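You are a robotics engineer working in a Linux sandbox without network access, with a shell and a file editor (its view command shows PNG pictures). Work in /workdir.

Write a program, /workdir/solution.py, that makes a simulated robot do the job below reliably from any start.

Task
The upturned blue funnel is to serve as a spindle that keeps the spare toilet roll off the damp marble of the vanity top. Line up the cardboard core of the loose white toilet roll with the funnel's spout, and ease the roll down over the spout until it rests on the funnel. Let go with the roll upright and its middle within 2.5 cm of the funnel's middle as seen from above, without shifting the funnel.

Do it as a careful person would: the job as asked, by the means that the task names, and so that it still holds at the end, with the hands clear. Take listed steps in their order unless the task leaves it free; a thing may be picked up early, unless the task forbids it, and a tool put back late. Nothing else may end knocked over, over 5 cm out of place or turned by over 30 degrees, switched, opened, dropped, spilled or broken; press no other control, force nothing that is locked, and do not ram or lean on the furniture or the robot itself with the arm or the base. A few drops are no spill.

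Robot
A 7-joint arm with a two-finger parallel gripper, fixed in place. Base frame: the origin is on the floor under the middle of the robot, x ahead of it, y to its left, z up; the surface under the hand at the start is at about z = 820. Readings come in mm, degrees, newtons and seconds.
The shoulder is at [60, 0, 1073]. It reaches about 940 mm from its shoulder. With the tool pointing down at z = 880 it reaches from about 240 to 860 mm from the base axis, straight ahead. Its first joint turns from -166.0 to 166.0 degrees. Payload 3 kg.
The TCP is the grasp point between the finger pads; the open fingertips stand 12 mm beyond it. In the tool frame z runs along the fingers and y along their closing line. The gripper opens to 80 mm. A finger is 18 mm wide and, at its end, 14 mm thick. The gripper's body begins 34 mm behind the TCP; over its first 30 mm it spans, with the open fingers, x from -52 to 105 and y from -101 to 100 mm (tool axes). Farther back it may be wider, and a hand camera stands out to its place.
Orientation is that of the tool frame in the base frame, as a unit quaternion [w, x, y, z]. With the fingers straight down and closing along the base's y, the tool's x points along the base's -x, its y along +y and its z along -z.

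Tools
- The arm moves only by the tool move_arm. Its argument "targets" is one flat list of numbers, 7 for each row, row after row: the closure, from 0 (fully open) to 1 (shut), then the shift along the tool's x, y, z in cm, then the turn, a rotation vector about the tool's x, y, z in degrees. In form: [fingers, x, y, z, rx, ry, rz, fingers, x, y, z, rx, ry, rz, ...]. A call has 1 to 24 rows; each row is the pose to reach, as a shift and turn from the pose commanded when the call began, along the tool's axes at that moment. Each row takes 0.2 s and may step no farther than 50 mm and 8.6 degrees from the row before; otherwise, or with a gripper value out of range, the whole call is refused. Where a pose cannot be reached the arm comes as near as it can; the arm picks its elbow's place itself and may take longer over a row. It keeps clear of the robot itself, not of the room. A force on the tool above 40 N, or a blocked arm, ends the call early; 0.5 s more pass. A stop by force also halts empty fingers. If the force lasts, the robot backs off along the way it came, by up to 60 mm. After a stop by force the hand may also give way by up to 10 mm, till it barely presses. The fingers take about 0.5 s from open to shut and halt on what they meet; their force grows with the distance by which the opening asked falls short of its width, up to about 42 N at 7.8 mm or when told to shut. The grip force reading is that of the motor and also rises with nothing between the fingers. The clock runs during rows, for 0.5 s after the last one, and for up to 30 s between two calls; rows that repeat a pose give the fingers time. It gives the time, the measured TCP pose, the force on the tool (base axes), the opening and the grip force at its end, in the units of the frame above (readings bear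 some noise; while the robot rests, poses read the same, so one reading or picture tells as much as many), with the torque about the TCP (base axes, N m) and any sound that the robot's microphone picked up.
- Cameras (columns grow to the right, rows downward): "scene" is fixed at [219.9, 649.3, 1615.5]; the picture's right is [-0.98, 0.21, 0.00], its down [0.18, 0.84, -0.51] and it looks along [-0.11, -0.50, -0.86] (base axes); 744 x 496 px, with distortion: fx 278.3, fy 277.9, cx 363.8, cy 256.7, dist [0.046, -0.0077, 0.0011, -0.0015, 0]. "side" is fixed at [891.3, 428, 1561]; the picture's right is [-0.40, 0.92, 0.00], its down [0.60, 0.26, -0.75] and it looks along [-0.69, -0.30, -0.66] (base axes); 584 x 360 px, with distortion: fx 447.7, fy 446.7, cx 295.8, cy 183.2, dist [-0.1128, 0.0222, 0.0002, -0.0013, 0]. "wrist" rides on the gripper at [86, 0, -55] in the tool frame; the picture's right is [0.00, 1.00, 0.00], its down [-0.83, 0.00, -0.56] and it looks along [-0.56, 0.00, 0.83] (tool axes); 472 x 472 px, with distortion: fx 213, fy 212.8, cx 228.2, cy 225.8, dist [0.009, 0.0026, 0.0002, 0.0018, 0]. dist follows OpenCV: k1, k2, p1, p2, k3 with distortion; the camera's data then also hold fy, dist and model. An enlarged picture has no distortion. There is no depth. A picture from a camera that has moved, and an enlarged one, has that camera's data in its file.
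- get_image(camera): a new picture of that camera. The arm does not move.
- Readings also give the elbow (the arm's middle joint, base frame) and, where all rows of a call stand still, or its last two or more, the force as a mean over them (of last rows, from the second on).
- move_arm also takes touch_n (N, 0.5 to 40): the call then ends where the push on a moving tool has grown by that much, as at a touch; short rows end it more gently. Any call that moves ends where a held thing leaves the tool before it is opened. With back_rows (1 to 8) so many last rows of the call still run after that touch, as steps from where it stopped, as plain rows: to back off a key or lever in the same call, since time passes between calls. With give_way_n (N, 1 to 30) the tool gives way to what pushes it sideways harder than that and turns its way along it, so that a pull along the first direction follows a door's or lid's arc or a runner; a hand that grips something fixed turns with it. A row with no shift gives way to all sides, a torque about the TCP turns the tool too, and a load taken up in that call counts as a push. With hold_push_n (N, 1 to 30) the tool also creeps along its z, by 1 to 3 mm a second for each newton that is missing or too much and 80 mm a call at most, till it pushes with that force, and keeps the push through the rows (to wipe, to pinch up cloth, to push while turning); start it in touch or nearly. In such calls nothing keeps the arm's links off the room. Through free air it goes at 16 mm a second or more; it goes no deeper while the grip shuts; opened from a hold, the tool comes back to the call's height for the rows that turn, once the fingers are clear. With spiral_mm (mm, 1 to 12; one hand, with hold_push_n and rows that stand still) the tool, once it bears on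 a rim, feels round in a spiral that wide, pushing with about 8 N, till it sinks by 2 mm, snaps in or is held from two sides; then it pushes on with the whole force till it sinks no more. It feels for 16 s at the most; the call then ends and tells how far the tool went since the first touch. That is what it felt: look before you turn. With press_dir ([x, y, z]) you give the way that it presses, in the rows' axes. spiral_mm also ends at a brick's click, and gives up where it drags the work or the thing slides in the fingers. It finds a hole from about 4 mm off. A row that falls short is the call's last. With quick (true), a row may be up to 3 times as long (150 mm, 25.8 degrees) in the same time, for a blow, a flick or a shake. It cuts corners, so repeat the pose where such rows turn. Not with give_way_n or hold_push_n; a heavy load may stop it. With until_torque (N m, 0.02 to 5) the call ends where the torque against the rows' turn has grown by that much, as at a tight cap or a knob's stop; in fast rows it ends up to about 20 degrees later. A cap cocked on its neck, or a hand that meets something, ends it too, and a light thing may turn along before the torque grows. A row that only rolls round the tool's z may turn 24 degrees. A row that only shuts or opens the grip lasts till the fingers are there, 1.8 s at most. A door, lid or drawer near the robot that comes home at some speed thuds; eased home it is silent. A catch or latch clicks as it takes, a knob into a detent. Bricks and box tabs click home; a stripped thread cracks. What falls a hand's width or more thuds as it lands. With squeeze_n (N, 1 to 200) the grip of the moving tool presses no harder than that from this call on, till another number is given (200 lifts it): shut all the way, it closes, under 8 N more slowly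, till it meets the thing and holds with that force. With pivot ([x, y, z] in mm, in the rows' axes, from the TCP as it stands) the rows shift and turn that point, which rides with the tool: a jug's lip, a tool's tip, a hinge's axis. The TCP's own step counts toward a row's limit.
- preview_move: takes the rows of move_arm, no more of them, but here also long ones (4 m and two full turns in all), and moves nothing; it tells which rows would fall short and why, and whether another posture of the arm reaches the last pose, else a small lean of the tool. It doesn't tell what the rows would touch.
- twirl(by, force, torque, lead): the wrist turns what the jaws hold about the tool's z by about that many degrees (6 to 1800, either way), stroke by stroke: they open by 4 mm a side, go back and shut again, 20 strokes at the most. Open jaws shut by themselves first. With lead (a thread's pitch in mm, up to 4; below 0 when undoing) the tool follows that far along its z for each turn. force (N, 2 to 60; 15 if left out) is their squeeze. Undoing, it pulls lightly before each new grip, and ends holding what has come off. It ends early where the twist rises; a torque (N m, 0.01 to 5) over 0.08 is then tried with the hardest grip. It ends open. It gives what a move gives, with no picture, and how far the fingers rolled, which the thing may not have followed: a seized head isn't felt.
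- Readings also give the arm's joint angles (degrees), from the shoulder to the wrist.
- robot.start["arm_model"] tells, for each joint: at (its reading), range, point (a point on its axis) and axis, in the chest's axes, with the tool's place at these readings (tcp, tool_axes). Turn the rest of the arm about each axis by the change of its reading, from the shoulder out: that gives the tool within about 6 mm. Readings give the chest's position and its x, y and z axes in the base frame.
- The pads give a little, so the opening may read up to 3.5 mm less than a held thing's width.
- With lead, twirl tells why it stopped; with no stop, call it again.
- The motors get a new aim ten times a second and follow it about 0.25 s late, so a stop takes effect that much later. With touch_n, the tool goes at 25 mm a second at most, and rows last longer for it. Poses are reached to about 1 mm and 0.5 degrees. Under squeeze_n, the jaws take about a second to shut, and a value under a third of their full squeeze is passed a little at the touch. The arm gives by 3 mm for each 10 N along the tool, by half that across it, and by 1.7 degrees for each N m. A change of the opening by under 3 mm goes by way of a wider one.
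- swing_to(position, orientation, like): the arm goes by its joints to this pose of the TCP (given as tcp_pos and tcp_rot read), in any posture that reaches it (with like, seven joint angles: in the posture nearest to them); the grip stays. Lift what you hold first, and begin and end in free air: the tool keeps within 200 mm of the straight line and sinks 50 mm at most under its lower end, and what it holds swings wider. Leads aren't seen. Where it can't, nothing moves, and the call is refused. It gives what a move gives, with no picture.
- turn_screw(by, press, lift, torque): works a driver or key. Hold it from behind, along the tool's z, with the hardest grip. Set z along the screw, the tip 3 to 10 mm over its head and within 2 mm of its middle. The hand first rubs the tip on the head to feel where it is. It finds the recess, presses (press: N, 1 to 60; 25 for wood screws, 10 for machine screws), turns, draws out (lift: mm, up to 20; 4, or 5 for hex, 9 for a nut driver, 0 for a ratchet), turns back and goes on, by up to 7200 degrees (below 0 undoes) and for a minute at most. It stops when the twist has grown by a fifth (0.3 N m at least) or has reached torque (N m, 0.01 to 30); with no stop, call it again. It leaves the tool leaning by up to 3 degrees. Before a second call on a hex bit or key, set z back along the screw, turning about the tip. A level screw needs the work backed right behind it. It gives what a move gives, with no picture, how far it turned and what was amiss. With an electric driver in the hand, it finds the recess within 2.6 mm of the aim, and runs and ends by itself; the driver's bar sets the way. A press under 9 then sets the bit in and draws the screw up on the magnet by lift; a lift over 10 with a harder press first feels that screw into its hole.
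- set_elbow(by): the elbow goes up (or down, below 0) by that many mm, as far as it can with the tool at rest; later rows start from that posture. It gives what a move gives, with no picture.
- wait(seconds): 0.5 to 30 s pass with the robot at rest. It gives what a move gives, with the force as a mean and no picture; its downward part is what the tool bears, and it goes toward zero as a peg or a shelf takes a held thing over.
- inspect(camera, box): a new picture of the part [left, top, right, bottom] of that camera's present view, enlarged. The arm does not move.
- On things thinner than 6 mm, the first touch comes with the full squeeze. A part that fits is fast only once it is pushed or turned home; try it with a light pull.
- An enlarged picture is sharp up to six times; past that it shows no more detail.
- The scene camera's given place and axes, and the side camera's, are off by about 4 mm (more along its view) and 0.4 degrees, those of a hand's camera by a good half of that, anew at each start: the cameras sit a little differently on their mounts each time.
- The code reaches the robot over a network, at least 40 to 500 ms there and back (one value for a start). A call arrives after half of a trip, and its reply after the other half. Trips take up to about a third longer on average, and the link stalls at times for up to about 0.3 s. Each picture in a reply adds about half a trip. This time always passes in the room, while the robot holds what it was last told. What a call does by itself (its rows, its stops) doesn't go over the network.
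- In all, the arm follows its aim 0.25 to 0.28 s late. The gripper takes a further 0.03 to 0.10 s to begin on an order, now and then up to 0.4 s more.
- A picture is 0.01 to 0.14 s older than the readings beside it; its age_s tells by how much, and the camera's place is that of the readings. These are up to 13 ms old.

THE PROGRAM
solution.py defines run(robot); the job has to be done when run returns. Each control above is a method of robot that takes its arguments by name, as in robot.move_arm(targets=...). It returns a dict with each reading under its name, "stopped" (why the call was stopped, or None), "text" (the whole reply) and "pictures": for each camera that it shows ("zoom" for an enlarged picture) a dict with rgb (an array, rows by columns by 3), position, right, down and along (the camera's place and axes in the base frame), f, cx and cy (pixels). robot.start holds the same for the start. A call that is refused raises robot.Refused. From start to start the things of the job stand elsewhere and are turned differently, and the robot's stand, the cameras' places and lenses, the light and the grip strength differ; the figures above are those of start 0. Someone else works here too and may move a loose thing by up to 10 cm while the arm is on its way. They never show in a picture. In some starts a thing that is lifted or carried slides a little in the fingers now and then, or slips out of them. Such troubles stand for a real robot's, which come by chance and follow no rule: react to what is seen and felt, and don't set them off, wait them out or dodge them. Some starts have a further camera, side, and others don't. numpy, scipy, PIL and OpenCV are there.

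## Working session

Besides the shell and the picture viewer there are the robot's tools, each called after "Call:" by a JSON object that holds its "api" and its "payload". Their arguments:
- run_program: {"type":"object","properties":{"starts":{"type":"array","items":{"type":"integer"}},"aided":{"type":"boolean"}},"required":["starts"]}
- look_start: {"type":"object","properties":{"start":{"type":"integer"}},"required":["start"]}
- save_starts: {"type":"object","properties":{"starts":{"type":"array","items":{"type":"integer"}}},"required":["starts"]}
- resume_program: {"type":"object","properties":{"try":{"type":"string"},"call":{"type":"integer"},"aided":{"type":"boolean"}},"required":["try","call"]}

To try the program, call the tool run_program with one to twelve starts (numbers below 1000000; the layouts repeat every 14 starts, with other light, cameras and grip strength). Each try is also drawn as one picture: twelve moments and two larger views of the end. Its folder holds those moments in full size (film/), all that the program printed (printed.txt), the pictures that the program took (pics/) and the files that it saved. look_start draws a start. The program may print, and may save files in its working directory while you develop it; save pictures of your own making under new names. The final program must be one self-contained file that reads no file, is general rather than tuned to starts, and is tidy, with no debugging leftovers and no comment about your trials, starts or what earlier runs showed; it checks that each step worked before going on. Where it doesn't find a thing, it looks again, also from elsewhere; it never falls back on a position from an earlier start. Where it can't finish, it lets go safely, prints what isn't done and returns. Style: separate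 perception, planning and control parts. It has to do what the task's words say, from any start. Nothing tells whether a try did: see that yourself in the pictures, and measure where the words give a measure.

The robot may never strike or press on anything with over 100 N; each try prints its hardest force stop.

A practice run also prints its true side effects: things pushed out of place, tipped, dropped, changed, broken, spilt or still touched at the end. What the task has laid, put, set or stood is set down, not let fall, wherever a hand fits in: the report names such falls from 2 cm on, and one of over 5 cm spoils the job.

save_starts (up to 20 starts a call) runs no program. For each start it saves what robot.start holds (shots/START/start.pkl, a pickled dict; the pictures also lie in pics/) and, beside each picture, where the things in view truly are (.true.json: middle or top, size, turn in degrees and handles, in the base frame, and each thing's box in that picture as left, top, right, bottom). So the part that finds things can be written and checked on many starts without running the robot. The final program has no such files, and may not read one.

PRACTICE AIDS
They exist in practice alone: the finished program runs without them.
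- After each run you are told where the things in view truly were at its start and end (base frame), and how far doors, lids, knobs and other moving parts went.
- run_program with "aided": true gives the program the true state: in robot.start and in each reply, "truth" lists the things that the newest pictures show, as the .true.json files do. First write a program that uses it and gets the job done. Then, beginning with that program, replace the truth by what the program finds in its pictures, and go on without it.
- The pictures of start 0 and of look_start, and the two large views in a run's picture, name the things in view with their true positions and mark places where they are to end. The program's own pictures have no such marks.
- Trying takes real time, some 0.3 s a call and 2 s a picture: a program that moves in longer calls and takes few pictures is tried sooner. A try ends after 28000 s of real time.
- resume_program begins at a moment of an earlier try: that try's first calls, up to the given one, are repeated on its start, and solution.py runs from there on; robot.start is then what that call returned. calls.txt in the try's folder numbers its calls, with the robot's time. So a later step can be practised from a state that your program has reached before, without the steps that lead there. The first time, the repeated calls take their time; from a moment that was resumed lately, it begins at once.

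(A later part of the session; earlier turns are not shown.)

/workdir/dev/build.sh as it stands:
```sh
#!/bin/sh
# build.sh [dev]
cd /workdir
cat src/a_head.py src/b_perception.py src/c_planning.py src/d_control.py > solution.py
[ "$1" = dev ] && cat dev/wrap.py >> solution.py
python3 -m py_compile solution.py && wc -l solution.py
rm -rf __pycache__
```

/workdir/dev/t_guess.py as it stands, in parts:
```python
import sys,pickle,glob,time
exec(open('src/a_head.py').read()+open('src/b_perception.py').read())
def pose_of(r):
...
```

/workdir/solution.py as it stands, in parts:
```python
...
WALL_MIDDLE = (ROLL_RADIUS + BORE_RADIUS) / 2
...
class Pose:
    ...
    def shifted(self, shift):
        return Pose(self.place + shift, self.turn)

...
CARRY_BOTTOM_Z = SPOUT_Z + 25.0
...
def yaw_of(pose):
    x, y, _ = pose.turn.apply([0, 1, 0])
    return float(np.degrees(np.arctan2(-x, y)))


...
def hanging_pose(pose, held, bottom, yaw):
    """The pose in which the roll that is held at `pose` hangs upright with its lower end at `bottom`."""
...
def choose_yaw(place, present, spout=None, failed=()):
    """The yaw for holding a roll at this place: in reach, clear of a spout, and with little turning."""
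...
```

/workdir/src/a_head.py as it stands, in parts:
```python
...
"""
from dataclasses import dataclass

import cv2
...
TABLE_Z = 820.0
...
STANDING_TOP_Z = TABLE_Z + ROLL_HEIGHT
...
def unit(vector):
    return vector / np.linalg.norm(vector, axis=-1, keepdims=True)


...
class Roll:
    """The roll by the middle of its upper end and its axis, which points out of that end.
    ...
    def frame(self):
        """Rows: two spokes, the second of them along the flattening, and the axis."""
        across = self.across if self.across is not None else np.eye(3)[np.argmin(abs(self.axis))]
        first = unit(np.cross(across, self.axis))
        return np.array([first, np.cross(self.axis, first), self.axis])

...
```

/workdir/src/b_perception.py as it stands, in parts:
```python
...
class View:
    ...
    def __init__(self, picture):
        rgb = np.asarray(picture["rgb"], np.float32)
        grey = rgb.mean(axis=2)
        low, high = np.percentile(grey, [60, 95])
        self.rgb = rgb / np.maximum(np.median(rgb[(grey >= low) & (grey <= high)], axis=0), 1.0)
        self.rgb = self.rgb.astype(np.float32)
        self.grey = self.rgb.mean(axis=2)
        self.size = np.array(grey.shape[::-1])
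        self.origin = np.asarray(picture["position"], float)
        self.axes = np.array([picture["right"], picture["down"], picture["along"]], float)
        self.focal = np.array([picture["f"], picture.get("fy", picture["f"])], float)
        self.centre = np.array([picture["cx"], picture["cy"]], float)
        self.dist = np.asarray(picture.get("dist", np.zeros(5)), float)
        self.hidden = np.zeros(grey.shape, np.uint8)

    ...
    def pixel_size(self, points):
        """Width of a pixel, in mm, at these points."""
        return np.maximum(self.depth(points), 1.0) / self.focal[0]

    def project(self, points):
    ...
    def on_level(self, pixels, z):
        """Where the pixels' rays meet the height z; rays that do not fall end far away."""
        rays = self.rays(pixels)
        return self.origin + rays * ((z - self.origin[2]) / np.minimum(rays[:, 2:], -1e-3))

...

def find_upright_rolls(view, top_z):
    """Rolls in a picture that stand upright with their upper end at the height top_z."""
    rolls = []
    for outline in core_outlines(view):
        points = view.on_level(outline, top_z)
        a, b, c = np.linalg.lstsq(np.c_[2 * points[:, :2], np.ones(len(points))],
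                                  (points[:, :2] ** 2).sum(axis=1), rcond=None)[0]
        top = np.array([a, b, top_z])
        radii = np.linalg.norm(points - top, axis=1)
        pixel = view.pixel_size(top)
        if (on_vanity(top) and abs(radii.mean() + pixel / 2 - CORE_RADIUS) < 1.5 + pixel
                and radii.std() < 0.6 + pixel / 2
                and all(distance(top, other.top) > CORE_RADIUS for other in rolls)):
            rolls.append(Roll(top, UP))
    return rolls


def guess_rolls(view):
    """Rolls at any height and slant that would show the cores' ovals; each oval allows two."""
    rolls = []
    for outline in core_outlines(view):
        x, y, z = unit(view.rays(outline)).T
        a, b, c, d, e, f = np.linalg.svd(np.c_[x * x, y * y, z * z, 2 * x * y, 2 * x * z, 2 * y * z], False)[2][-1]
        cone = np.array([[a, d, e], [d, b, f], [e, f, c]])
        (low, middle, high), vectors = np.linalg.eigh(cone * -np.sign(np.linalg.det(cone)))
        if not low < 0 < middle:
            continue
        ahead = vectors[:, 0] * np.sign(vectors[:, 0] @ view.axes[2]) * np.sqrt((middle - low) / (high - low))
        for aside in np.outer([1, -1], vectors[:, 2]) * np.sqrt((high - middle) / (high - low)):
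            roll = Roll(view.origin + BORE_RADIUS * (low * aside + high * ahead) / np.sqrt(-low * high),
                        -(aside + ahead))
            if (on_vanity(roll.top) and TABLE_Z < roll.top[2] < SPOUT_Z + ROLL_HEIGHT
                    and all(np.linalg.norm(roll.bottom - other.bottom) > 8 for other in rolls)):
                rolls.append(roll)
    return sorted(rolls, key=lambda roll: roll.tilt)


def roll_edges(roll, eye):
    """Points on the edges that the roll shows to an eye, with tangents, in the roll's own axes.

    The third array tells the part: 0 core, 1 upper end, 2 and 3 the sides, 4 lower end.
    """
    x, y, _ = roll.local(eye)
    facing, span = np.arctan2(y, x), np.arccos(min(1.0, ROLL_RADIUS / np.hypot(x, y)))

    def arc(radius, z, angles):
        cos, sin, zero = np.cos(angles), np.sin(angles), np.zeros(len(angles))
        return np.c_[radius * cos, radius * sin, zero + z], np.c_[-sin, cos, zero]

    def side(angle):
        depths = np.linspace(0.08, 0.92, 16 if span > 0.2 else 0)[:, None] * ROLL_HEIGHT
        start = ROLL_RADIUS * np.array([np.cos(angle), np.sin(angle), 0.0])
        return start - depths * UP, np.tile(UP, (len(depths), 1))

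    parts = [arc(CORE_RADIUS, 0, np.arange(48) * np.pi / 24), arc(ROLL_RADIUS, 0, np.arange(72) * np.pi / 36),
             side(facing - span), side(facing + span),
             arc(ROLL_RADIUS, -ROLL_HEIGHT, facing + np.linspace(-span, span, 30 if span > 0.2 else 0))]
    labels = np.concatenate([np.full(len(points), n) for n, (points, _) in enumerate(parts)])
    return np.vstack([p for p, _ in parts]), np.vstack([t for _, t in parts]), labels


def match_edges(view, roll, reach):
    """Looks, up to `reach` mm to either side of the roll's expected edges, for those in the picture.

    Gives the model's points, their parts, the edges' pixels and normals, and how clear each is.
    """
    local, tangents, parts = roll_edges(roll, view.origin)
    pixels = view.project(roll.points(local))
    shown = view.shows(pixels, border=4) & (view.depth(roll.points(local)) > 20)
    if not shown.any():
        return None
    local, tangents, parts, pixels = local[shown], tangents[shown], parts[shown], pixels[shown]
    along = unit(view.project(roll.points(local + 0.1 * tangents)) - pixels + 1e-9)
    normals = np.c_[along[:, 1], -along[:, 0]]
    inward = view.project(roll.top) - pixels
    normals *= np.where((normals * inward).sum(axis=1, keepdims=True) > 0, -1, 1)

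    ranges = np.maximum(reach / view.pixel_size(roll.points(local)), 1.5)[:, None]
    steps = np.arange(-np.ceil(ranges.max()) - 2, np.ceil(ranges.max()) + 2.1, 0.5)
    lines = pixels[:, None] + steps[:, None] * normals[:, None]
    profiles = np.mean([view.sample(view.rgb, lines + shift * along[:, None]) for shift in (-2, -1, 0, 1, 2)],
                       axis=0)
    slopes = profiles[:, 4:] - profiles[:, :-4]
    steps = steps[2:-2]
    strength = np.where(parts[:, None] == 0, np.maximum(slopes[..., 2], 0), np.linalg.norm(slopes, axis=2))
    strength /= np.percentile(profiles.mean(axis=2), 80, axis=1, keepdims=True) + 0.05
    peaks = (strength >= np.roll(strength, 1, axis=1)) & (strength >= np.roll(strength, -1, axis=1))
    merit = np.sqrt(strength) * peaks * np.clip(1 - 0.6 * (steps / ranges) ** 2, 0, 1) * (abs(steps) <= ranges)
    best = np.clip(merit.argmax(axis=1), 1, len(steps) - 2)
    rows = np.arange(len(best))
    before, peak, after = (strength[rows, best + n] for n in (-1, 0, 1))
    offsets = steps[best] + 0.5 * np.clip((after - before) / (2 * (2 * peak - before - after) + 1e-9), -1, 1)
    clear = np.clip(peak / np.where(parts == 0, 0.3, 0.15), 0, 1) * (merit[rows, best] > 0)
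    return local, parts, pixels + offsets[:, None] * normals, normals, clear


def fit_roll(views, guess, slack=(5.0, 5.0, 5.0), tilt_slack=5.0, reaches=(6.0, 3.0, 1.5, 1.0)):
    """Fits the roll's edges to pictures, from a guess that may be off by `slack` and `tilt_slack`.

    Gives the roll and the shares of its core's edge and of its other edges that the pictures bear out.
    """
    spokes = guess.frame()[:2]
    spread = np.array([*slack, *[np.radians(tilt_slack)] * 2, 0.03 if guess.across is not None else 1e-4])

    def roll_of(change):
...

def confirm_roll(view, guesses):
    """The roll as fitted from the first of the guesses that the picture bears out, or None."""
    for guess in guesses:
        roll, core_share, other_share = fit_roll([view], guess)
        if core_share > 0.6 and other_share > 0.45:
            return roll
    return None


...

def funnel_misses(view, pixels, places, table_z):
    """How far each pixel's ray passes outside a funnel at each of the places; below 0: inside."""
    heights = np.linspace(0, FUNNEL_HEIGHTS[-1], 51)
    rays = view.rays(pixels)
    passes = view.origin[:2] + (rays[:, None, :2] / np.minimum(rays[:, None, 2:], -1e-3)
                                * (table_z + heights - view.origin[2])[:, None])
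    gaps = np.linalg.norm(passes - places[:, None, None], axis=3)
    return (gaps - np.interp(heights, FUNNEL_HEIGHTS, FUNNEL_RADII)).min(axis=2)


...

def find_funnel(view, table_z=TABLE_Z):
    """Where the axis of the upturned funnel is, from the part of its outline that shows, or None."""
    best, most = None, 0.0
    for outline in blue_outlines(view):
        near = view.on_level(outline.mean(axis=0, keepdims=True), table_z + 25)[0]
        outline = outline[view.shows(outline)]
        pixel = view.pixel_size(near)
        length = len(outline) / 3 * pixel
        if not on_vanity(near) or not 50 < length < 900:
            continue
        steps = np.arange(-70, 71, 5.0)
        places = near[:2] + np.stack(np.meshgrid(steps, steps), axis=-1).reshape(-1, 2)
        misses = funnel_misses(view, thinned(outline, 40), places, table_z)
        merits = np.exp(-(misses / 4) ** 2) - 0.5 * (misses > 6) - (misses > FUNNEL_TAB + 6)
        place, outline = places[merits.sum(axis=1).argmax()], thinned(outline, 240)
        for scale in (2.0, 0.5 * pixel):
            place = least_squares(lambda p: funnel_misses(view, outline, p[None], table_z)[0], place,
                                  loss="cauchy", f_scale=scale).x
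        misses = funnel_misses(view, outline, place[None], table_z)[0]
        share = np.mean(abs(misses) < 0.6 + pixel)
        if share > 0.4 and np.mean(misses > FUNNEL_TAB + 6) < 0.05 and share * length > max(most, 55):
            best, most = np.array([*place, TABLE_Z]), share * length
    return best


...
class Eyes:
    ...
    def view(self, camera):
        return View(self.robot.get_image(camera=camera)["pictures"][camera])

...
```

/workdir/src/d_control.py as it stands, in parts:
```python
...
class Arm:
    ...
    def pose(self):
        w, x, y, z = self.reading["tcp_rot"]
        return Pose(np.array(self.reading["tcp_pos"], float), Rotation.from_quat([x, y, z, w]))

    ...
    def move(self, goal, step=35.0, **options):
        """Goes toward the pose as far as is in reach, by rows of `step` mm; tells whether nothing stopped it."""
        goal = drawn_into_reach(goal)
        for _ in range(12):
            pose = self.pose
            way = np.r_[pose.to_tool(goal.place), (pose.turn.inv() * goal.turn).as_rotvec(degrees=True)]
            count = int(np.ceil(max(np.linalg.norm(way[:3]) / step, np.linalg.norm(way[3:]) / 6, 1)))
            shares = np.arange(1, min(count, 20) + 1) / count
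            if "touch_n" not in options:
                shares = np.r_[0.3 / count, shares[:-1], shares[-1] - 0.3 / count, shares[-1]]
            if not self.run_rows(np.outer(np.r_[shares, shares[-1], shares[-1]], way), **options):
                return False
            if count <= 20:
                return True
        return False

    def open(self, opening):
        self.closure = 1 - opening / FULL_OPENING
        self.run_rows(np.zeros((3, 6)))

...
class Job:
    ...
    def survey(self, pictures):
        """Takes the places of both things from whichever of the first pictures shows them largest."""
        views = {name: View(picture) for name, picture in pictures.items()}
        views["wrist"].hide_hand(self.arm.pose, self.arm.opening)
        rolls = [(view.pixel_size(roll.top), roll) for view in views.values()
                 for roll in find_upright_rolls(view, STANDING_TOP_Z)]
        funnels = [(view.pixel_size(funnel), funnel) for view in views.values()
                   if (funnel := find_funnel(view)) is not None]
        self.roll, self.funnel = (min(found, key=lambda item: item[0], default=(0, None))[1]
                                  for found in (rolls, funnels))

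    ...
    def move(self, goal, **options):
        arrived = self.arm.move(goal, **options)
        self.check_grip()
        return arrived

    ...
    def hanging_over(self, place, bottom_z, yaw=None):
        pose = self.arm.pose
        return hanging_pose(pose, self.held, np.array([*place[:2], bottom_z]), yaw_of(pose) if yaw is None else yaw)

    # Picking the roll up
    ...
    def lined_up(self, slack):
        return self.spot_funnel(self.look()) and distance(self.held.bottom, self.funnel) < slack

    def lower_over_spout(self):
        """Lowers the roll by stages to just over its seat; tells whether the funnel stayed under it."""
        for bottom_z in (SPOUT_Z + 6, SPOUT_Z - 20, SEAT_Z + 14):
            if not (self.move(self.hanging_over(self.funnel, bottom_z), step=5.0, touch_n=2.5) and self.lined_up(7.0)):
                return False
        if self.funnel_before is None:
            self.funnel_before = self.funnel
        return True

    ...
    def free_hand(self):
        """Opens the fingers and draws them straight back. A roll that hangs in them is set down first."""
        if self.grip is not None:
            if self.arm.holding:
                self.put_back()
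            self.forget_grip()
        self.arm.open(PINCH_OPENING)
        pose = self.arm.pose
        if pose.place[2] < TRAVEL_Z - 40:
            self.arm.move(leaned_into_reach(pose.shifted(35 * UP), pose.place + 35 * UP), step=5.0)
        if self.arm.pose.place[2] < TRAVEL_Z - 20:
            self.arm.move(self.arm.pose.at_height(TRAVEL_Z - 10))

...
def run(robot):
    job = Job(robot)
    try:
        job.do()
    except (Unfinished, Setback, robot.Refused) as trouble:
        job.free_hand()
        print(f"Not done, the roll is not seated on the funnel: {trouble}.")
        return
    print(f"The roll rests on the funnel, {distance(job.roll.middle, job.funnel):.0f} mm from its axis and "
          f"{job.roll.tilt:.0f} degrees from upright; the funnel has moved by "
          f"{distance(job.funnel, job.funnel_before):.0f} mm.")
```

```bash
cd /workdir && cp -r src src_before_tidy && python3 - <<'EOF'
import re
def sub(path, pairs):
    s = open(path).read()
    for a, b in pairs:
        assert s.count(a) >= 1, a
        s = s.replace(a, b)
    open(path, 'w').write(s)

sub('src/a_head.py', [("from dataclasses import dataclass\n", "from contextlib import suppress\nfrom dataclasses import dataclass\n")])

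s = open('src/b_perception.py').read()
a = s.index("def fit_roll("); b = s.index("def confirm_roll(")
s = s[:a] + '''def fit_roll(view, guess):
    """Fits the roll's edges to a picture, from a guess that may be off by some 5 mm and 5 degrees.

    Gives the roll and the shares of its core's edge and of its other edges that the picture bears out.
    """
    spokes = guess.frame()[:2]
    spread = np.array([5.0, 5.0, 5.0, np.radians(5), np.radians(5), 0.03 if guess.across is not None else 1e-4])

    def roll_of(change):
        return Roll(guess.top + change[:3], unit(guess.axis + change[3:5] @ spokes), spokes[1],
                    guess.squash + change[5])

    def misses(change):
        points = roll_of(change).points(local)
        return ((view.project(points) - edges) * normals).sum(axis=1) * view.pixel_size(points)

    change = np.zeros(6)
    for reach in (6.0, 3.0, 1.5, 1.0):
        match = match_edges(view, roll_of(change), reach)
        if match is None:
            return guess, 0.0, 0.0
        local, on_core, edges, normals, clear = match
        for scale in (reach / 2, reach / 4, reach / 4):
            weights = np.sqrt(clear * np.where(on_core, 3, 1) / (1 + (misses(change) / scale) ** 2))
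            change = least_squares(lambda c: np.r_[misses(c) * weights / scale, c / spread],
                                   change, x_scale=spread, max_nfev=3).x
    met = (abs(misses(change)) < 0.6 + view.pixel_size(guess.top) / 2) & (clear > np.where(on_core, 0.5, 0.2))
    core_share, other_share = (met[part].sum() / max(part.sum(), 16) for part in (on_core, ~on_core))
    return replace(roll_of(change), across=guess.across), core_share, other_share


''' + s[b:]
open('src/b_perception.py', 'w').write(s)
sub('src/a_head.py', [("from dataclasses import dataclass\n", "from dataclasses import dataclass, replace\n")])
sub('src/b_perception.py', [
 ("fit_roll([view], guess)", "fit_roll(view, guess)"),
 ("The third array tells the part: 0 core, 1 upper end, 2 and 3 the sides, 4 lower end.", "The third array tells which of them lie on the core's edge."),
 ('''    labels = np.concatenate([np.full(len(points), n) for n, (points, _) in enumerate(parts)])
    return np.vstack([p for p, _ in parts]), np.vstack([t for _, t in parts]), labels
''', '''    points, tangents = (np.vstack(arrays) for arrays in zip(*parts))
    return points, tangents, np.arange(len(points)) < len(parts[0][0])
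'''),
 ("Gives the model's points, their parts, the edges' pixels and normals, and how clear each is.",
  "Gives the model's points, which are the core's, the edges' pixels and normals, and how clear each is."),
 ("local, tangents, parts = roll_edges(roll, view.origin)", "local, tangents, on_core = roll_edges(roll, view.origin)"),
 ("local, tangents, parts, pixels = local[shown], tangents[shown], parts[shown], pixels[shown]",
  "local, tangents, on_core, pixels = local[shown], tangents[shown], on_core[shown], pixels[shown]"),
 ("np.where(parts[:, None] == 0, np.maximum", "np.where(on_core[:, None], np.maximum"),
 ("np.where(parts == 0, 0.3, 0.15)", "np.where(on_core, 0.3, 0.15)"),
 ("return local, parts, pixels + offsets", "return local, on_core, pixels + offsets"),
 ('''def find_upright_rolls(view, top_z):
    """Rolls in a picture that stand upright with their upper end at the height top_z."""''',
  '''def find_standing_rolls(view):
    """Rolls in a picture that stand upright on the vanity."""'''),
 ("view.on_level(outline, top_z)", "view.on_level(outline, STANDING_TOP_Z)"),
 ("np.array([a, b, top_z])", "np.array([a, b, STANDING_TOP_Z])"),
 ("        a, b, c = np.linalg.lstsq(np.c_[2 * points", "        a, b, _ = np.linalg.lstsq(np.c_[2 * points"),
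 ("def funnel_misses(view, pixels, places, table_z):", "def funnel_misses(view, pixels, places):"),
 ("(table_z + heights", "(TABLE_Z + heights"),
 ("def find_funnel(view, table_z=TABLE_Z):", "def find_funnel(view):"),
 ("table_z + 25", "TABLE_Z + 25"),
 (", places, table_z)", ", places)"),
 (", p[None], table_z)", ", p[None])"),
 (", place[None], table_z)", ", place[None])"),
 ('''        self.rgb = rgb / np.maximum(np.median(rgb[(grey >= low) & (grey <= high)], axis=0), 1.0)
        self.rgb = self.rgb.astype(np.float32)
        self.grey = self.rgb.mean(axis=2)
''', '''        white = np.maximum(np.median(rgb[(grey >= low) & (grey <= high)], axis=0), 1.0)
        self.rgb = (rgb / white).astype(np.float32)
'''),
 ('''        a, b, c, d, e, f = np.linalg.svd(np.c_[x * x, y * y, z * z, 2 * x * y, 2 * x * z, 2 * y * z], False)[2][-1]
''', '''        terms = np.c_[x * x, y * y, z * z, 2 * x * y, 2 * x * z, 2 * y * z]
        a, b, c, d, e, f = np.linalg.svd(terms, full_matrices=False)[2][-1]
'''),
])
sub('src/d_control.py', [
 ("find_upright_rolls(view, STANDING_TOP_Z)", "find_standing_rolls(view)"),
 ('''        job.free_hand()
        print(f"Not done, the roll is not seated on the funnel: {trouble}.")
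''', '''        with suppress(robot.Refused):
            job.free_hand()
        print(f"Not done, the roll is not seated on the funnel: {trouble}.")
'''),
 ('''            if not (self.move(self.hanging_over(self.funnel, bottom_z), step=5.0, touch_n=2.5) and self.lined_up(7.0)):
''', '''            went_freely = self.move(self.hanging_over(self.funnel, bottom_z), step=5.0, touch_n=2.5)
            if not (went_freely and self.lined_up(7.0)):
'''),
 ('''        pose = self.arm.pose
        return hanging_pose(pose, self.held, np.array([*place[:2], bottom_z]), yaw_of(pose) if yaw is None else yaw)
''', '''        yaw = yaw_of(self.arm.pose) if yaw is None else yaw
        return hanging_pose(self.arm.pose, self.held, np.array([*place[:2], bottom_z]), yaw)
'''),
])
EOF
grep -n "\.grey\b" src/*.py dev/wrap.py; dev/build.sh; awk 'length>112{print FILENAME": "FNR": "length}' solution.py; cat dev/t_start.py; cat dev/t_guess.py | head -40; cat dev/wrap.py
```

```text
922 solution.py
solution.py: 615: 113
solution.py: 831: 113
import sys,json,pickle,glob,time
exec(open('src/a_head.py').read()+open('src/b_perception.py').read())
def pose_of(r):
    w,x,y,z=r['tcp_rot']; return Pose(np.array(r['tcp_pos'],float),Rotation.from_quat([x,y,z,w]))
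er={};ef={}
for s in sorted(int(d.split('/')[1]) for d in glob.glob('shots/*')):
    d=pickle.load(open(f'shots/{s}/start.pkl','rb')); T={}
    for f in glob.glob(f'shots/{s}/pics/*.true.json'):
        for t in json.load(open(f))['things']: T[t['name']]=t
    R=np.array(T['toilet roll']['centre']); f=T['funnel']; y=np.radians(f['yaw']); F=np.array(f['centre'][:2])-10*np.array([np.cos(y),np.sin(y)])
    assert T['toilet roll']['foot_top_z']==[820,918] and f['foot_top_z']==[820,945]
    out=[];t0=time.time()
    for c,p in d['pictures'].items():
        v=View(p)
        if c=='wrist': v.hide_hand(pose_of(d),d['width'])
        rs=find_upright_rolls(v,918); fu=find_funnel(v)
        out.append(f"{c[:2]} R{[round(distance(r.top,R)) for r in rs]} F{None if fu is None else round(distance(fu,F))}")
    print(s,' | '.join(out),round(time.time()-t0,1))
import sys,pickle,glob,time
exec(open('src/a_head.py').read()+open('src/b_perception.py').read())
def pose_of(r):
    w,x,y,z=r['tcp_rot']; return Pose(np.array(r['tcp_pos'],float),Rotation.from_quat([x,y,z,w]))
n=0;bad=0;E=[]
for d in sorted(glob.glob('runs/01[45]_start*')):
    log=pickle.load(open(d+'/log.pkl','rb'))
    for i,(name,kw,rep) in enumerate(log):
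        if 'tcp_pos' in rep: r=rep
        if name!='get_image' or kw['camera']!='wrist' or r['width']<50 or r['tcp_pos'][2]<960: continue
        T=[t for t in rep['truth'] if t['name']=='toilet roll']
        v=View(rep['pictures']['wrist']); v.hide_hand(pose_of(r),r['width'])
        g=guess_rolls(v); roll=confirm_roll(v,g); n+=1
        if not T: 
            if roll: print('false',d,i)
            continue
        c=np.array(T[0]['centre'])
        if roll is None or np.linalg.norm(roll.middle-c)>14 or abs(roll.tilt-T[0]['tilt'])>2.5:
            bad+=1; print(d,i,r['tcp_pos'][2],len(g),[( (x.middle-c).round(),round(x.tilt)) for x in g[:2]],roll and ((roll.middle-c).round(),round(roll.tilt)))
        else: E.append([*(g[0].middle-c),g[0].tilt,len(g)])
print(n,bad,np.mean(E,0).round(1),np.std(E,0).round(1))


# ---- development wrapper
import pickle, traceback, time as _time, sys as _sys
_run = run
MODES = ['']
class Proxy:
    def __init__(s, robot):
        s._r = robot; s.start = robot.start; s.Refused = robot.Refused; s.log = [('start', {}, robot.start)]; s.f = open('trace.txt', 'w'); s.n = 0
    def __getattr__(s, name):
        def call(**kw):
            where = []; fr = _sys._getframe(1)
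            while fr is not None and fr.f_code.co_name != 'do':
                where.append(fr.f_code.co_name); fr = fr.f_back
            where = '<'.join(w for w in where if w not in ('run_rows', 'view', 'hand_view', 'move'))[:70]
            r = getattr(s._r, name)(**kw); s.n += 1
            s.log.append((name, kw, r))
            if name == 'get_image':
                t = ' '.join(f"{x['name'][:4]}{x['centre']}y{x['yaw']}t{x['tilt']}" for x in r.get('truth', []) if x['name'] in ('toilet roll', 'funnel'))
                print(s.n, 'img', kw['camera'], where, t, file=s.f, flush=True)
            elif 'tcp_pos' in r:
                o = {k: v for k, v in kw.items() if k != 'targets'}
                print(s.n, name[:4], where, o or '', 't', r['time'], r['tcp_pos'], 'yaw %.0f' % yaw_of(Pose(None, Rotation.from_quat(np.roll(r['tcp_rot'], -1)))), 'w', r['width'], r['force'], (r['stopped'] or '')[:70], file=s.f, flush=True)
            return r
        return call
def run(robot):
    global confirm_roll, find_funnel, estimate_camera_error
    p = Proxy(robot)
    np.set_printoptions(precision=1, suppress=True)
    c0, f0, e0 = confirm_roll, find_funnel, estimate_camera_error
    def c1(view, guesses):
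        r = c0(view, guesses)
        print('      roll', None if r is None else f'mid {r.middle} bottom {r.bottom} tilt {r.tilt:.1f} sq {r.squash:.2f}', 'of', len(guesses), file=p.f); return r
    def f1(view):
        r = f0(view); print('      funnel', r, file=p.f); return r
    def e1(x):
        r = e0(x); print('      camera error', r, file=p.f); return r
    confirm_roll, find_funnel, estimate_camera_error = c1, f1, e1
    global WRIST_REACH
    rng = np.random.default_rng(int(abs(robot.start['tcp_pos'][0]) * 10))
    mode = MODES[rng.integers(len(MODES))]
    if mode: print('test mode', mode)
    if 'noside' in mode: p.start = dict(p.start, pictures={k: v for k, v in p.start['pictures'].items() if k != 'side'})
    if 'nofixed' in mode: p.start = dict(p.start, pictures={'wrist': p.start['pictures']['wrist']})
    s0 = Job.survey
    def s1(job, pictures):
        global WRIST_REACH
        s0(job, pictures)
        if 'funnel' in mode:
            a = rng.uniform(-1.6, 1.6) + np.pi; off = rng.uniform(60, 100) * np.array([np.cos(a), np.sin(a), 0]); job.funnel = job.funnel + off; print('offset', off)
        if 'reach' in mode:
            far = max(distance(job.funnel, SHOULDER), distance(job.roll.top, SHOULDER)); WRIST_REACH = far - 100 - rng.uniform(25, 65); print('reach', round(WRIST_REACH), 'far', round(far))
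        if 'blind' in mode: job.roll = job.funnel = None
    Job.survey = s1
    try:
        _run(p)
    except Exception:
        traceback.print_exc(file=_sys.stdout)
    p.f.close()
    pickle.dump(p.log, open('log.pkl', 'wb'))
```

```bash
cd /workdir && python3 - <<'EOF'
s=open('src/d_control.py').read()
s=s.replace('"""Goes toward the pose as far as is in reach, by rows of `step` mm; tells whether nothing stopped it."""','"""Goes toward the pose, within reach, by rows of `step` mm; tells whether nothing stopped it."""')
s=s.replace('''            self.arm.move(leaned''','''            self.arm.move(leaned''')
open('src/d_control.py','w').write(s)
EOF
dev/build.sh; awk 'length>110{print FNR": "$0}' solution.py
sed -i 's/find_upright_rolls(v,918)/find_standing_rolls(v)/' dev/t_start.py
(python3 dev/t_guess.py > /tmp/new.txt &  sed 's#src/#src_before_tidy/#g' dev/t_guess.py > /tmp/tg_old.py; python3 /tmp/tg_old.py > /tmp/old.txt; wait); diff /tmp/old.txt /tmp/new.txt && tail -3 /tmp/new.txt; python3 dev/t_start.py | head -16
```

```text
922 solution.py
317:     merit = np.sqrt(strength) * peaks * np.clip(1 - 0.6 * (steps / ranges) ** 2, 0, 1) * (abs(steps) <= ranges)
332:     spread = np.array([5.0, 5.0, 5.0, np.radians(5), np.radians(5), 0.03 if guess.across is not None else 1e-4])
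831:             goal = self.hanging_over(self.funnel, CARRY_BOTTOM_Z, choose_yaw(self.funnel, yaw_of(self.arm.pose)))
871:         self.arm.move(pose.shifted(pose.turn.apply([0, WALL_MIDDLE * (1 - squash), 0])), step=1.5, touch_n=1.5)
runs/014_start85 4 973.3 0 [] None
runs/015_start94 4 970.9 0 [] None
123 4 [-1.4 -0.7  0.7  1.3  4.2] [3.4 2.7 5.4 0.9 1.4]
0 sc R[4] F3 | wr R[] F2 | si R[4] F3 0.7
1 sc R[4] F6 | wr R[] F2 | si R[1] F1 0.7
2 sc R[5] F4 | wr R[3] F3 | si R[1] F1 0.7
3 sc R[4] F7 | wr R[] F4 | si R[5] F8 0.7
4 sc R[5] F5 | wr R[1] F3 | si R[7] F7 0.6
5 sc R[2] F4 | wr R[12] F8 | si R[7] F5 0.6
6 sc R[10] F10 | wr R[] F1 | si R[5] F5 0.6
7 sc R[] F4 | wr R[4] F3 | si R[3] F6 0.6
8 sc R[8] F10 | wr R[] F6 | si R[9] F5 0.5
9 sc R[4] F6 | wr R[7] F4 | si R[2] F6 0.7
10 sc R[2] F2 | wr R[5] F3 | si R[4] F6 0.7
11 sc R[3] F7 | wr R[9] F5 | si R[1] F5 0.6
12 sc R[4] F4 | wr R[2] F4 | si R[5] F6 0.6
13 sc R[15] F17 | wr R[5] F8 | si R[2] F2 0.6
14 sc R[6] F6 | wr R[2] F2 | si R[3] F2 0.5
15 sc R[6] F4 | wr R[] F6 | si R[3] F5 0.6
```

```bash
cd /workdir && python3 - <<'EOF'
def sub(path, pairs):
    s = open(path).read()
    for a, b in pairs:
        assert s.count(a) == 1, a
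        s = s.replace(a, b)
    open(path, 'w').write(s)
sub('src/b_perception.py', [
("    merit = np.sqrt(strength) * peaks * np.clip(1 - 0.6 * (steps / ranges) ** 2, 0, 1) * (abs(steps) <= ranges)\n",
 "    nearness = np.clip(1 - 0.6 * (steps / ranges) ** 2, 0, 1) * (abs(steps) <= ranges)\n    merit = np.sqrt(strength) * peaks * nearness\n"),
("    spread = np.array([5.0, 5.0, 5.0, np.radians(5), np.radians(5), 0.03 if guess.across is not None else 1e-4])\n",
 "    spread = np.r_[5.0, 5.0, 5.0, np.radians([5, 5]), 0.03 if guess.across is not None else 1e-4]\n"),
])
sub('src/d_control.py', [
("            goal = self.hanging_over(self.funnel, CARRY_BOTTOM_Z, choose_yaw(self.funnel, yaw_of(self.arm.pose)))\n",
 "            yaw = choose_yaw(self.funnel, yaw_of(self.arm.pose))\n            goal = self.hanging_over(self.funnel, CARRY_BOTTOM_Z, yaw)\n"),
("        self.arm.move(pose.shifted(pose.turn.apply([0, WALL_MIDDLE * (1 - squash), 0])), step=1.5, touch_n=1.5)\n",
 "        rounding = pose.turn.apply([0, WALL_MIDDLE * (1 - squash), 0])\n        self.arm.move(pose.shifted(rounding), step=1.5, touch_n=1.5)\n"),
])
EOF
dev/build.sh; python3 - <<'EOF'
import ast,re
s=open('/workdir/solution.py').read()
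t=ast.parse(s)
names=set()
for n in ast.walk(t):
    if isinstance(n,(ast.FunctionDef,ast.ClassDef)): names.add(n.name)
    if isinstance(n,ast.Name) and isinstance(n.ctx,ast.Store): names.add(n.id)
    if isinstance(n,ast.Attribute) and isinstance(n.ctx,ast.Store): names.add(n.attr)
    if isinstance(n,ast.arg): names.add(n.arg)
print([n for n in names if len(re.findall(r'\b'+n+r'\b',s))<2])
EOF
md5sum solution.py; grep -n "truth\|open(" solution.py
```

```text
925 solution.py
['run']
c9a6b45b5442271a2da7a455a91311b8  solution.py
631:    def open(self, opening):
788:        self.arm.open(PINCH_OPENING)
872:        self.arm.open(WALL + 2)
899:        self.arm.open(PINCH_OPENING)
```

Call:
{"api": "run_program", "payload": {"starts": [110,111,112,113,114,115,116,117,118,119,120,121]}}

```text
start 110: the program ran to its end; ended at 79 s after 39 calls; force stops 0; side effects: none; picture: runs/017_start110/film.png
truly, at the start (base frame, mm): toilet roll middle [430.0, 482.0, 869.0], turned 177.0 degrees; funnel middle [507.0, 671.0, 882.0], turned -22.0 degrees
truly, at the end (base frame, mm): toilet roll middle [500.0, 676.0, 926.0], turned -42.0 degrees; funnel middle [508.0, 672.0, 882.0], turned -22.0 degrees; soap box middle [520.0, 857.0, 837.0], turned -90.0 degrees; left vanity drawer middle [468.0, 810.0, 733.0], slid to 0.0 (shut 0.0, open 220.0); face towel middle [691.0, 908.0, 1331.0]; hand towel middle [609.0, 990.0, 1283.0]
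truly, parts that move: middle vanity drawer slides from 0 (shut) to 300 (open) mm: 0 at the start, 0 to 0 on the way, 0 at the end; left vanity drawer slides from 0 (shut) to 220 (open) mm: 0 at the start, 0 to 0 on the way, 0 at the end
The roll rests on the funnel, 1 mm from its axis and 1 degrees from upright; the funnel has moved by 2 mm.

start 111: the program ran to its end; ended at 63 s after 38 calls; force stops 0; side effects: none; picture: runs/017_start111/film.png
truly, at the start (base frame, mm): toilet roll middle [414.0, 650.0, 869.0], turned -150.0 degrees; funnel middle [464.0, 394.0, 882.0], turned -156.0 degrees
truly, at the end (base frame, mm): toilet roll middle [473.0, 397.0, 926.0], turned -150.0 degrees; funnel middle [464.0, 394.0, 882.0], turned -156.0 degrees; middle vanity drawer middle [467.0, 360.0, 733.0], slid to 0.0 (shut 0.0, open 300.0)
truly, parts that move: left vanity drawer slides from 0 (shut) to 220 (open) mm: 0 at the start, 0 to 0 on the way, 0 at the end; middle vanity drawer slides from 0 (shut) to 300 (open) mm: 0 at the start, 0 to 0 on the way, 0 at the end
The roll rests on the funnel, 2 mm from its axis and 1 degrees from upright; the funnel has moved by 1 mm.

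start 112: the program ran to its end; ended at 61 s after 38 calls; force stops 0; side effects: none; picture: runs/017_start112/film.png
truly, at the start (base frame, mm): toilet roll middle [365.0, 348.0, 869.0], turned -118.0 degrees; funnel middle [516.0, 163.0, 882.0], turned 111.0 degrees; soap box middle [470.0, 606.0, 837.0], turned -90.0 degrees
truly, at the end (base frame, mm): toilet roll middle [520.0, 154.0, 926.0], turned -119.0 degrees; funnel middle [516.0, 165.0, 882.0], turned 112.0 degrees
truly, parts that move: middle vanity drawer slides from 0 (shut) to 300 (open) mm: 0 at the start, 0 to 0 on the way, 0 at the end
The roll rests on the funnel, 3 mm from its axis and 1 degrees from upright; the funnel has moved by 2 mm.

start 113: the program ran to its end; ended at 60 s after 38 calls; force stops 0; side effects: none; picture: runs/017_start113/film.png
truly, at the start (base frame, mm): toilet roll middle [521.0, 511.0, 869.0], turned 162.0 degrees; funnel middle [484.0, 111.0, 882.0], turned -53.0 degrees; soap box middle [439.0, 680.0, 837.0], turned -90.0 degrees
truly, at the end (base frame, mm): toilet roll middle [479.0, 117.0, 926.0], turned 162.0 degrees; funnel middle [484.0, 111.0, 882.0], turned -52.0 degrees
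truly, parts that move: middle vanity drawer slides from 0 (shut) to 300 (open) mm: 0 at the start, 0 to 0 on the way, 0 at the end; left vanity drawer slides from 0 (shut) to 220 (open) mm: 0 at the start, 0 to 0 on the way, 0 at the end
The roll rests on the funnel, 2 mm from its axis and 2 degrees from upright; the funnel has moved by 0 mm.

start 114: the program ran to its end; ended at 68 s after 38 calls; force stops 0; side effects: none; picture: runs/017_start114/film.png
truly, at the start (base frame, mm): toilet roll middle [476.0, 580.0, 869.0], turned 5.0 degrees; funnel middle [552.0, 82.0, 882.0], turned -161.0 degrees
truly, at the end (base frame, mm): toilet roll middle [561.0, 83.0, 926.0], turned 3.0 degrees; funnel middle [551.0, 80.0, 882.0], turned -161.0 degrees; middle vanity drawer middle [467.0, 310.0, 733.0], slid to 0.0 (shut 0.0, open 300.0)
truly, parts that move: left vanity drawer slides from 0 (shut) to 220 (open) mm: 0 at the start, 0 to 0 on the way, 0 at the end; middle vanity drawer slides from 0 (shut) to 300 (open) mm: 0 at the start, 0 to 0 on the way, 0 at the end; right vanity drawer slides from 0 (shut) to 300 (open) mm: 0 at the start, 0 to 0 on the way, 0 at the end
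The roll rests on the funnel, 1 mm from its axis and 0 degrees from upright; the funnel has moved by 2 mm.

start 115: the program ran to its end; ended at 60 s after 38 calls; force stops 0; side effects: none; picture: runs/017_start115/film.png
truly, at the start (base frame, mm): toilet roll middle [467.0, 569.0, 869.0], turned -2.0 degrees; funnel middle [478.0, 406.0, 882.0], turned 168.0 degrees
truly, at the end (base frame, mm): toilet roll middle [489.0, 403.0, 926.0], turned -4.0 degrees; funnel middle [478.0, 406.0, 882.0], turned 168.0 degrees; middle vanity drawer middle [467.0, 310.0, 733.0], slid to 0.0 (shut 0.0, open 300.0); soap box middle [520.0, 746.0, 837.0], turned -90.0 degrees
truly, parts that move: left vanity drawer slides from 0 (shut) to 220 (open) mm: 0 at the start, 0 to 0 on the way, 0 at the end; middle vanity drawer slides from 0 (shut) to 300 (open) mm: 0 at the start, 0 to 0 on the way, 0 at the end
The roll rests on the funnel, 1 mm from its axis and 2 degrees from upright; the funnel has moved by 0 mm.

start 116: the program ran to its end; ended at 63 s after 40 calls; force stops 0; side effects: none; picture: runs/017_start116/film.png
truly, at the start (base frame, mm): toilet roll middle [538.0, 437.0, 869.0], turned -175.0 degrees; funnel middle [620.0, 179.0, 882.0], turned -179.0 degrees
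truly, at the end (base frame, mm): toilet roll middle [630.0, 176.0, 926.0], turned -169.0 degrees; funnel middle [620.0, 178.0, 882.0], turned -179.0 degrees; middle vanity drawer middle [517.0, 310.0, 733.0], slid to 0.0 (shut 0.0, open 300.0)
truly, parts that move: middle vanity drawer slides from 0 (shut) to 300 (open) mm: 0 at the start, 0 to 0 on the way, 0 at the end; left vanity drawer slides from 0 (shut) to 220 (open) mm: 0 at the start, 0 to 0 on the way, 0 at the end
The roll rests on the funnel, 2 mm from its axis and 1 degrees from upright; the funnel has moved by 1 mm.

start 117: the program ran to its end; ended at 141 s after 68 calls; force stops 0; side effects: none; picture: runs/017_start117/film.png
truly, at the start (base frame, mm): toilet roll middle [544.0, 599.0, 869.0], turned -88.0 degrees; funnel middle [615.0, 344.0, 882.0], turned -153.0 degrees
truly, at the end (base frame, mm): toilet roll middle [625.0, 348.0, 926.0], turned -87.0 degrees; funnel middle [615.0, 344.0, 882.0], turned -152.0 degrees; middle vanity drawer middle [517.0, 360.0, 733.0], slid to 0.0 (shut 0.0, open 300.0)
truly, parts that move: left vanity drawer slides from 0 (shut) to 220 (open) mm: 0 at the start, 0 to 0 on the way, 0 at the end; middle vanity drawer slides from 0 (shut) to 300 (open) mm: 0 at the start, 0 to 0 on the way, 0 at the end
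Setback: the roll has slipped out of the fingers.
Setback: the roll has slipped out of the fingers.
The roll rests on the funnel, 2 mm from its axis and 1 degrees from upright; the funnel has moved by 0 mm.

start 118: the program ran to its end; ended at 68 s after 38 calls; force stops 0; side effects: none; picture: runs/017_start118/film.png
truly, at the start (base frame, mm): toilet roll middle [385.0, 487.0, 869.0], turned 110.0 degrees; funnel middle [495.0, 217.0, 882.0], turned 89.0 degrees; soap box middle [325.0, 630.0, 837.0], turned -90.0 degrees
truly, at the end (base frame, mm): toilet roll middle [495.0, 207.0, 926.0], turned 112.0 degrees; funnel middle [495.0, 217.0, 882.0], turned 89.0 degrees
truly, parts that move: left vanity drawer slides from 0 (shut) to 220 (open) mm: 0 at the start, 0 to 0 on the way, 0 at the end; middle vanity drawer slides from 0 (shut) to 300 (open) mm: 0 at the start, 0 to 0 on the way, 0 at the end
The roll rests on the funnel, 3 mm from its axis and 2 degrees from upright; the funnel has moved by 0 mm.

start 119: the program ran to its end; ended at 71 s after 40 calls; force stops 0; side effects: none; picture: runs/017_start119/film.png
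truly, at the start (base frame, mm): toilet roll middle [592.0, 307.0, 869.0], turned 38.0 degrees; funnel middle [521.0, 120.0, 882.0], turned 146.0 degrees
truly, at the end (base frame, mm): toilet roll middle [529.0, 112.0, 926.0], turned 34.0 degrees; funnel middle [520.0, 119.0, 882.0], turned 146.0 degrees; middle vanity drawer middle [467.0, 260.0, 733.0], slid to 0.0 (shut 0.0, open 300.0)
truly, parts that move: middle vanity drawer slides from 0 (shut) to 300 (open) mm: 0 at the start, 0 to 0 on the way, 0 at the end
The roll rests on the funnel, 2 mm from its axis and 1 degrees from upright; the funnel has moved by 1 mm.

start 120: the program ran to its end; ended at 73 s after 40 calls; force stops 0; side effects: none; picture: runs/017_start120/film.png
truly, at the start (base frame, mm): toilet roll middle [579.0, 511.0, 869.0], turned 84.0 degrees; funnel middle [600.0, 128.0, 882.0], turned 98.0 degrees
truly, at the end (base frame, mm): toilet roll middle [602.0, 118.0, 926.0], turned 83.0 degrees; funnel middle [600.0, 128.0, 882.0], turned 98.0 degrees; middle vanity drawer middle [517.0, 310.0, 733.0], slid to 0.0 (shut 0.0, open 300.0)
truly, parts that move: middle vanity drawer slides from 0 (shut) to 300 (open) mm: 0 at the start, 0 to 0 on the way, 0 at the end; left vanity drawer slides from 0 (shut) to 220 (open) mm: 0 at the start, 0 to 0 on the way, 0 at the end
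The roll rests on the funnel, 1 mm from its axis and 0 degrees from upright; the funnel has moved by 1 mm.

start 121: the program ran to its end; ended at 77 s after 40 calls; force stops 0; side effects: none; picture: runs/017_start121/film.png
truly, at the start (base frame, mm): toilet roll middle [504.0, 339.0, 869.0], turned 143.0 degrees; funnel middle [470.0, -22.0, 882.0], turned -136.0 degrees
truly, at the end (base frame, mm): toilet roll middle [476.0, -15.0, 926.0], turned 140.0 degrees; funnel middle [470.0, -21.0, 882.0], turned -136.0 degrees; right vanity drawer middle [466.0, -229.0, 732.0], slid to 0.0 (shut 0.0, open 300.0)
truly, parts that move: middle vanity drawer slides from 0 (shut) to 300 (open) mm: 0 at the start, 0 to 0 on the way, 0 at the end; left vanity drawer slides from 0 (shut) to 220 (open) mm: 0 at the start, 0 to 0 on the way, 0 at the end; right vanity drawer slides from 0 (shut) to 300 (open) mm: 0 at the start, 0 to 0 on the way, 0 at the end
The roll rests on the funnel, 1 mm from its axis and 1 degrees from upright; the funnel has moved by 1 mm.
```

View /workdir/runs/017_start117/film.png

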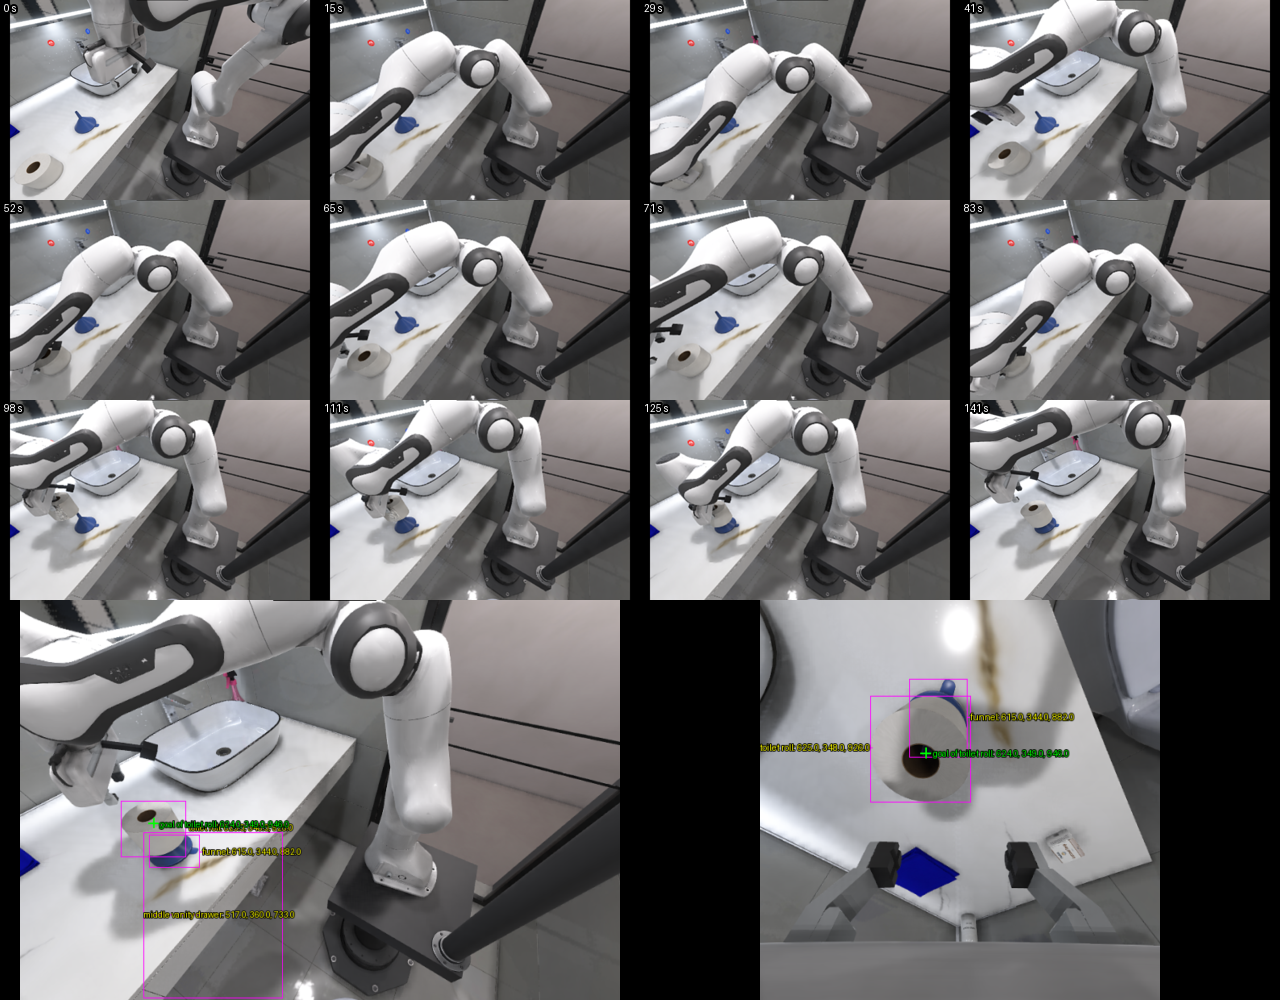

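```bash
cd /workdir && ls runs/017_start117 runs/017_start117/pics; cut -c1-220 runs/017_start117/calls.txt
```

```text
runs/017_start117:
calls.txt
film
film.png
pics
printed.txt
solution.py

runs/017_start117/pics:
000_scene.json
000_scene.png
000_side.json
000_side.png
000_wrist.json
000_wrist.png
005_wrist.json
005_wrist.png
008_wrist.json
008_wrist.png
010_wrist.json
010_wrist.png
013_wrist.json
013_wrist.png
015_wrist.json
015_wrist.png
019_wrist.json
019_wrist.png
024_wrist.json
024_wrist.png
030_wrist.json
030_wrist.png
033_wrist.json
033_wrist.png
035_wrist.json
035_wrist.png
039_wrist.json
039_wrist.png
045_wrist.json
045_wrist.png
048_wrist.json
048_wrist.png
051_wrist.json
051_wrist.png
054_wrist.json
054_wrist.png
058_wrist.json
058_wrist.png
062_wrist.json
062_wrist.png
066_wrist.json
066_wrist.png
068_wrist.json
068_wrist.png
071_wrist.json
071_wrist.png
073_wrist.json
073_wrist.png
076_wrist.json
076_wrist.png
080_wrist.json
080_wrist.png
087_wrist.json
087_wrist.png
1 2.9 s move_arm
2 7.3 s move_arm
3 9.7 s move_arm
4 10.2 s get_image
5 14.6 s move_arm
6 15.1 s get_image
7 17.5 s move_arm
8 18.0 s get_image
9 21.1 s move_arm
10 21.7 s get_image
11 24.9 s move_arm
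12 25.5 s get_image
13 28.6 s move_arm
14 31.1 s move_arm
15 31.6 s get_image
16 35.2 s move_arm
17 38.0 s move_arm
18 40.0 s move_arm
19 40.5 s get_image
20 42.6 s move_arm
21 46.2 s move_arm
22 48.6 s move_arm
23 49.1 s get_image
24 52.2 s move_arm
25 52.7 s get_image
26 55.9 s move_arm
27 56.4 s get_image
28 59.3 s move_arm
29 61.7 s move_arm
30 62.2 s get_image
31 65.0 s move_arm
32 67.0 s move_arm
33 70.4 s move_arm
34 70.9 s get_image
35 72.9 s move_arm
36 75.3 s move_arm
37 75.8 s get_image
38 79.1 s move_arm
39 79.6 s get_image
40 82.8 s move_arm
41 83.3 s get_image
42 87.0 s move_arm
43 89.4 s move_arm
44 89.9 s get_image
45 93.6 s move_arm
46 98.0 s move_arm
47 98.5 s get_image
48 101.3 s move_arm
49 103.5 s move_arm
50 104.0 s get_image
51 106.8 s move_arm
52 107.3 s get_image
53 110.7 s move_arm
54 111.2 s get_image
55 114.9 s move_arm
56 115.4 s get_image
57 118.0 s move_arm
58 118.5 s get_image
59 121.4 s move_arm
60 124.9 s move_arm
61 125.4 s get_image
62 128.0 s move_arm
63 129.8 s move_arm
64 131.7 s move_arm
65 134.9 s move_arm
66 136.9 s move_arm
67 137.4 s get_image
68 140.5 s move_arm
```

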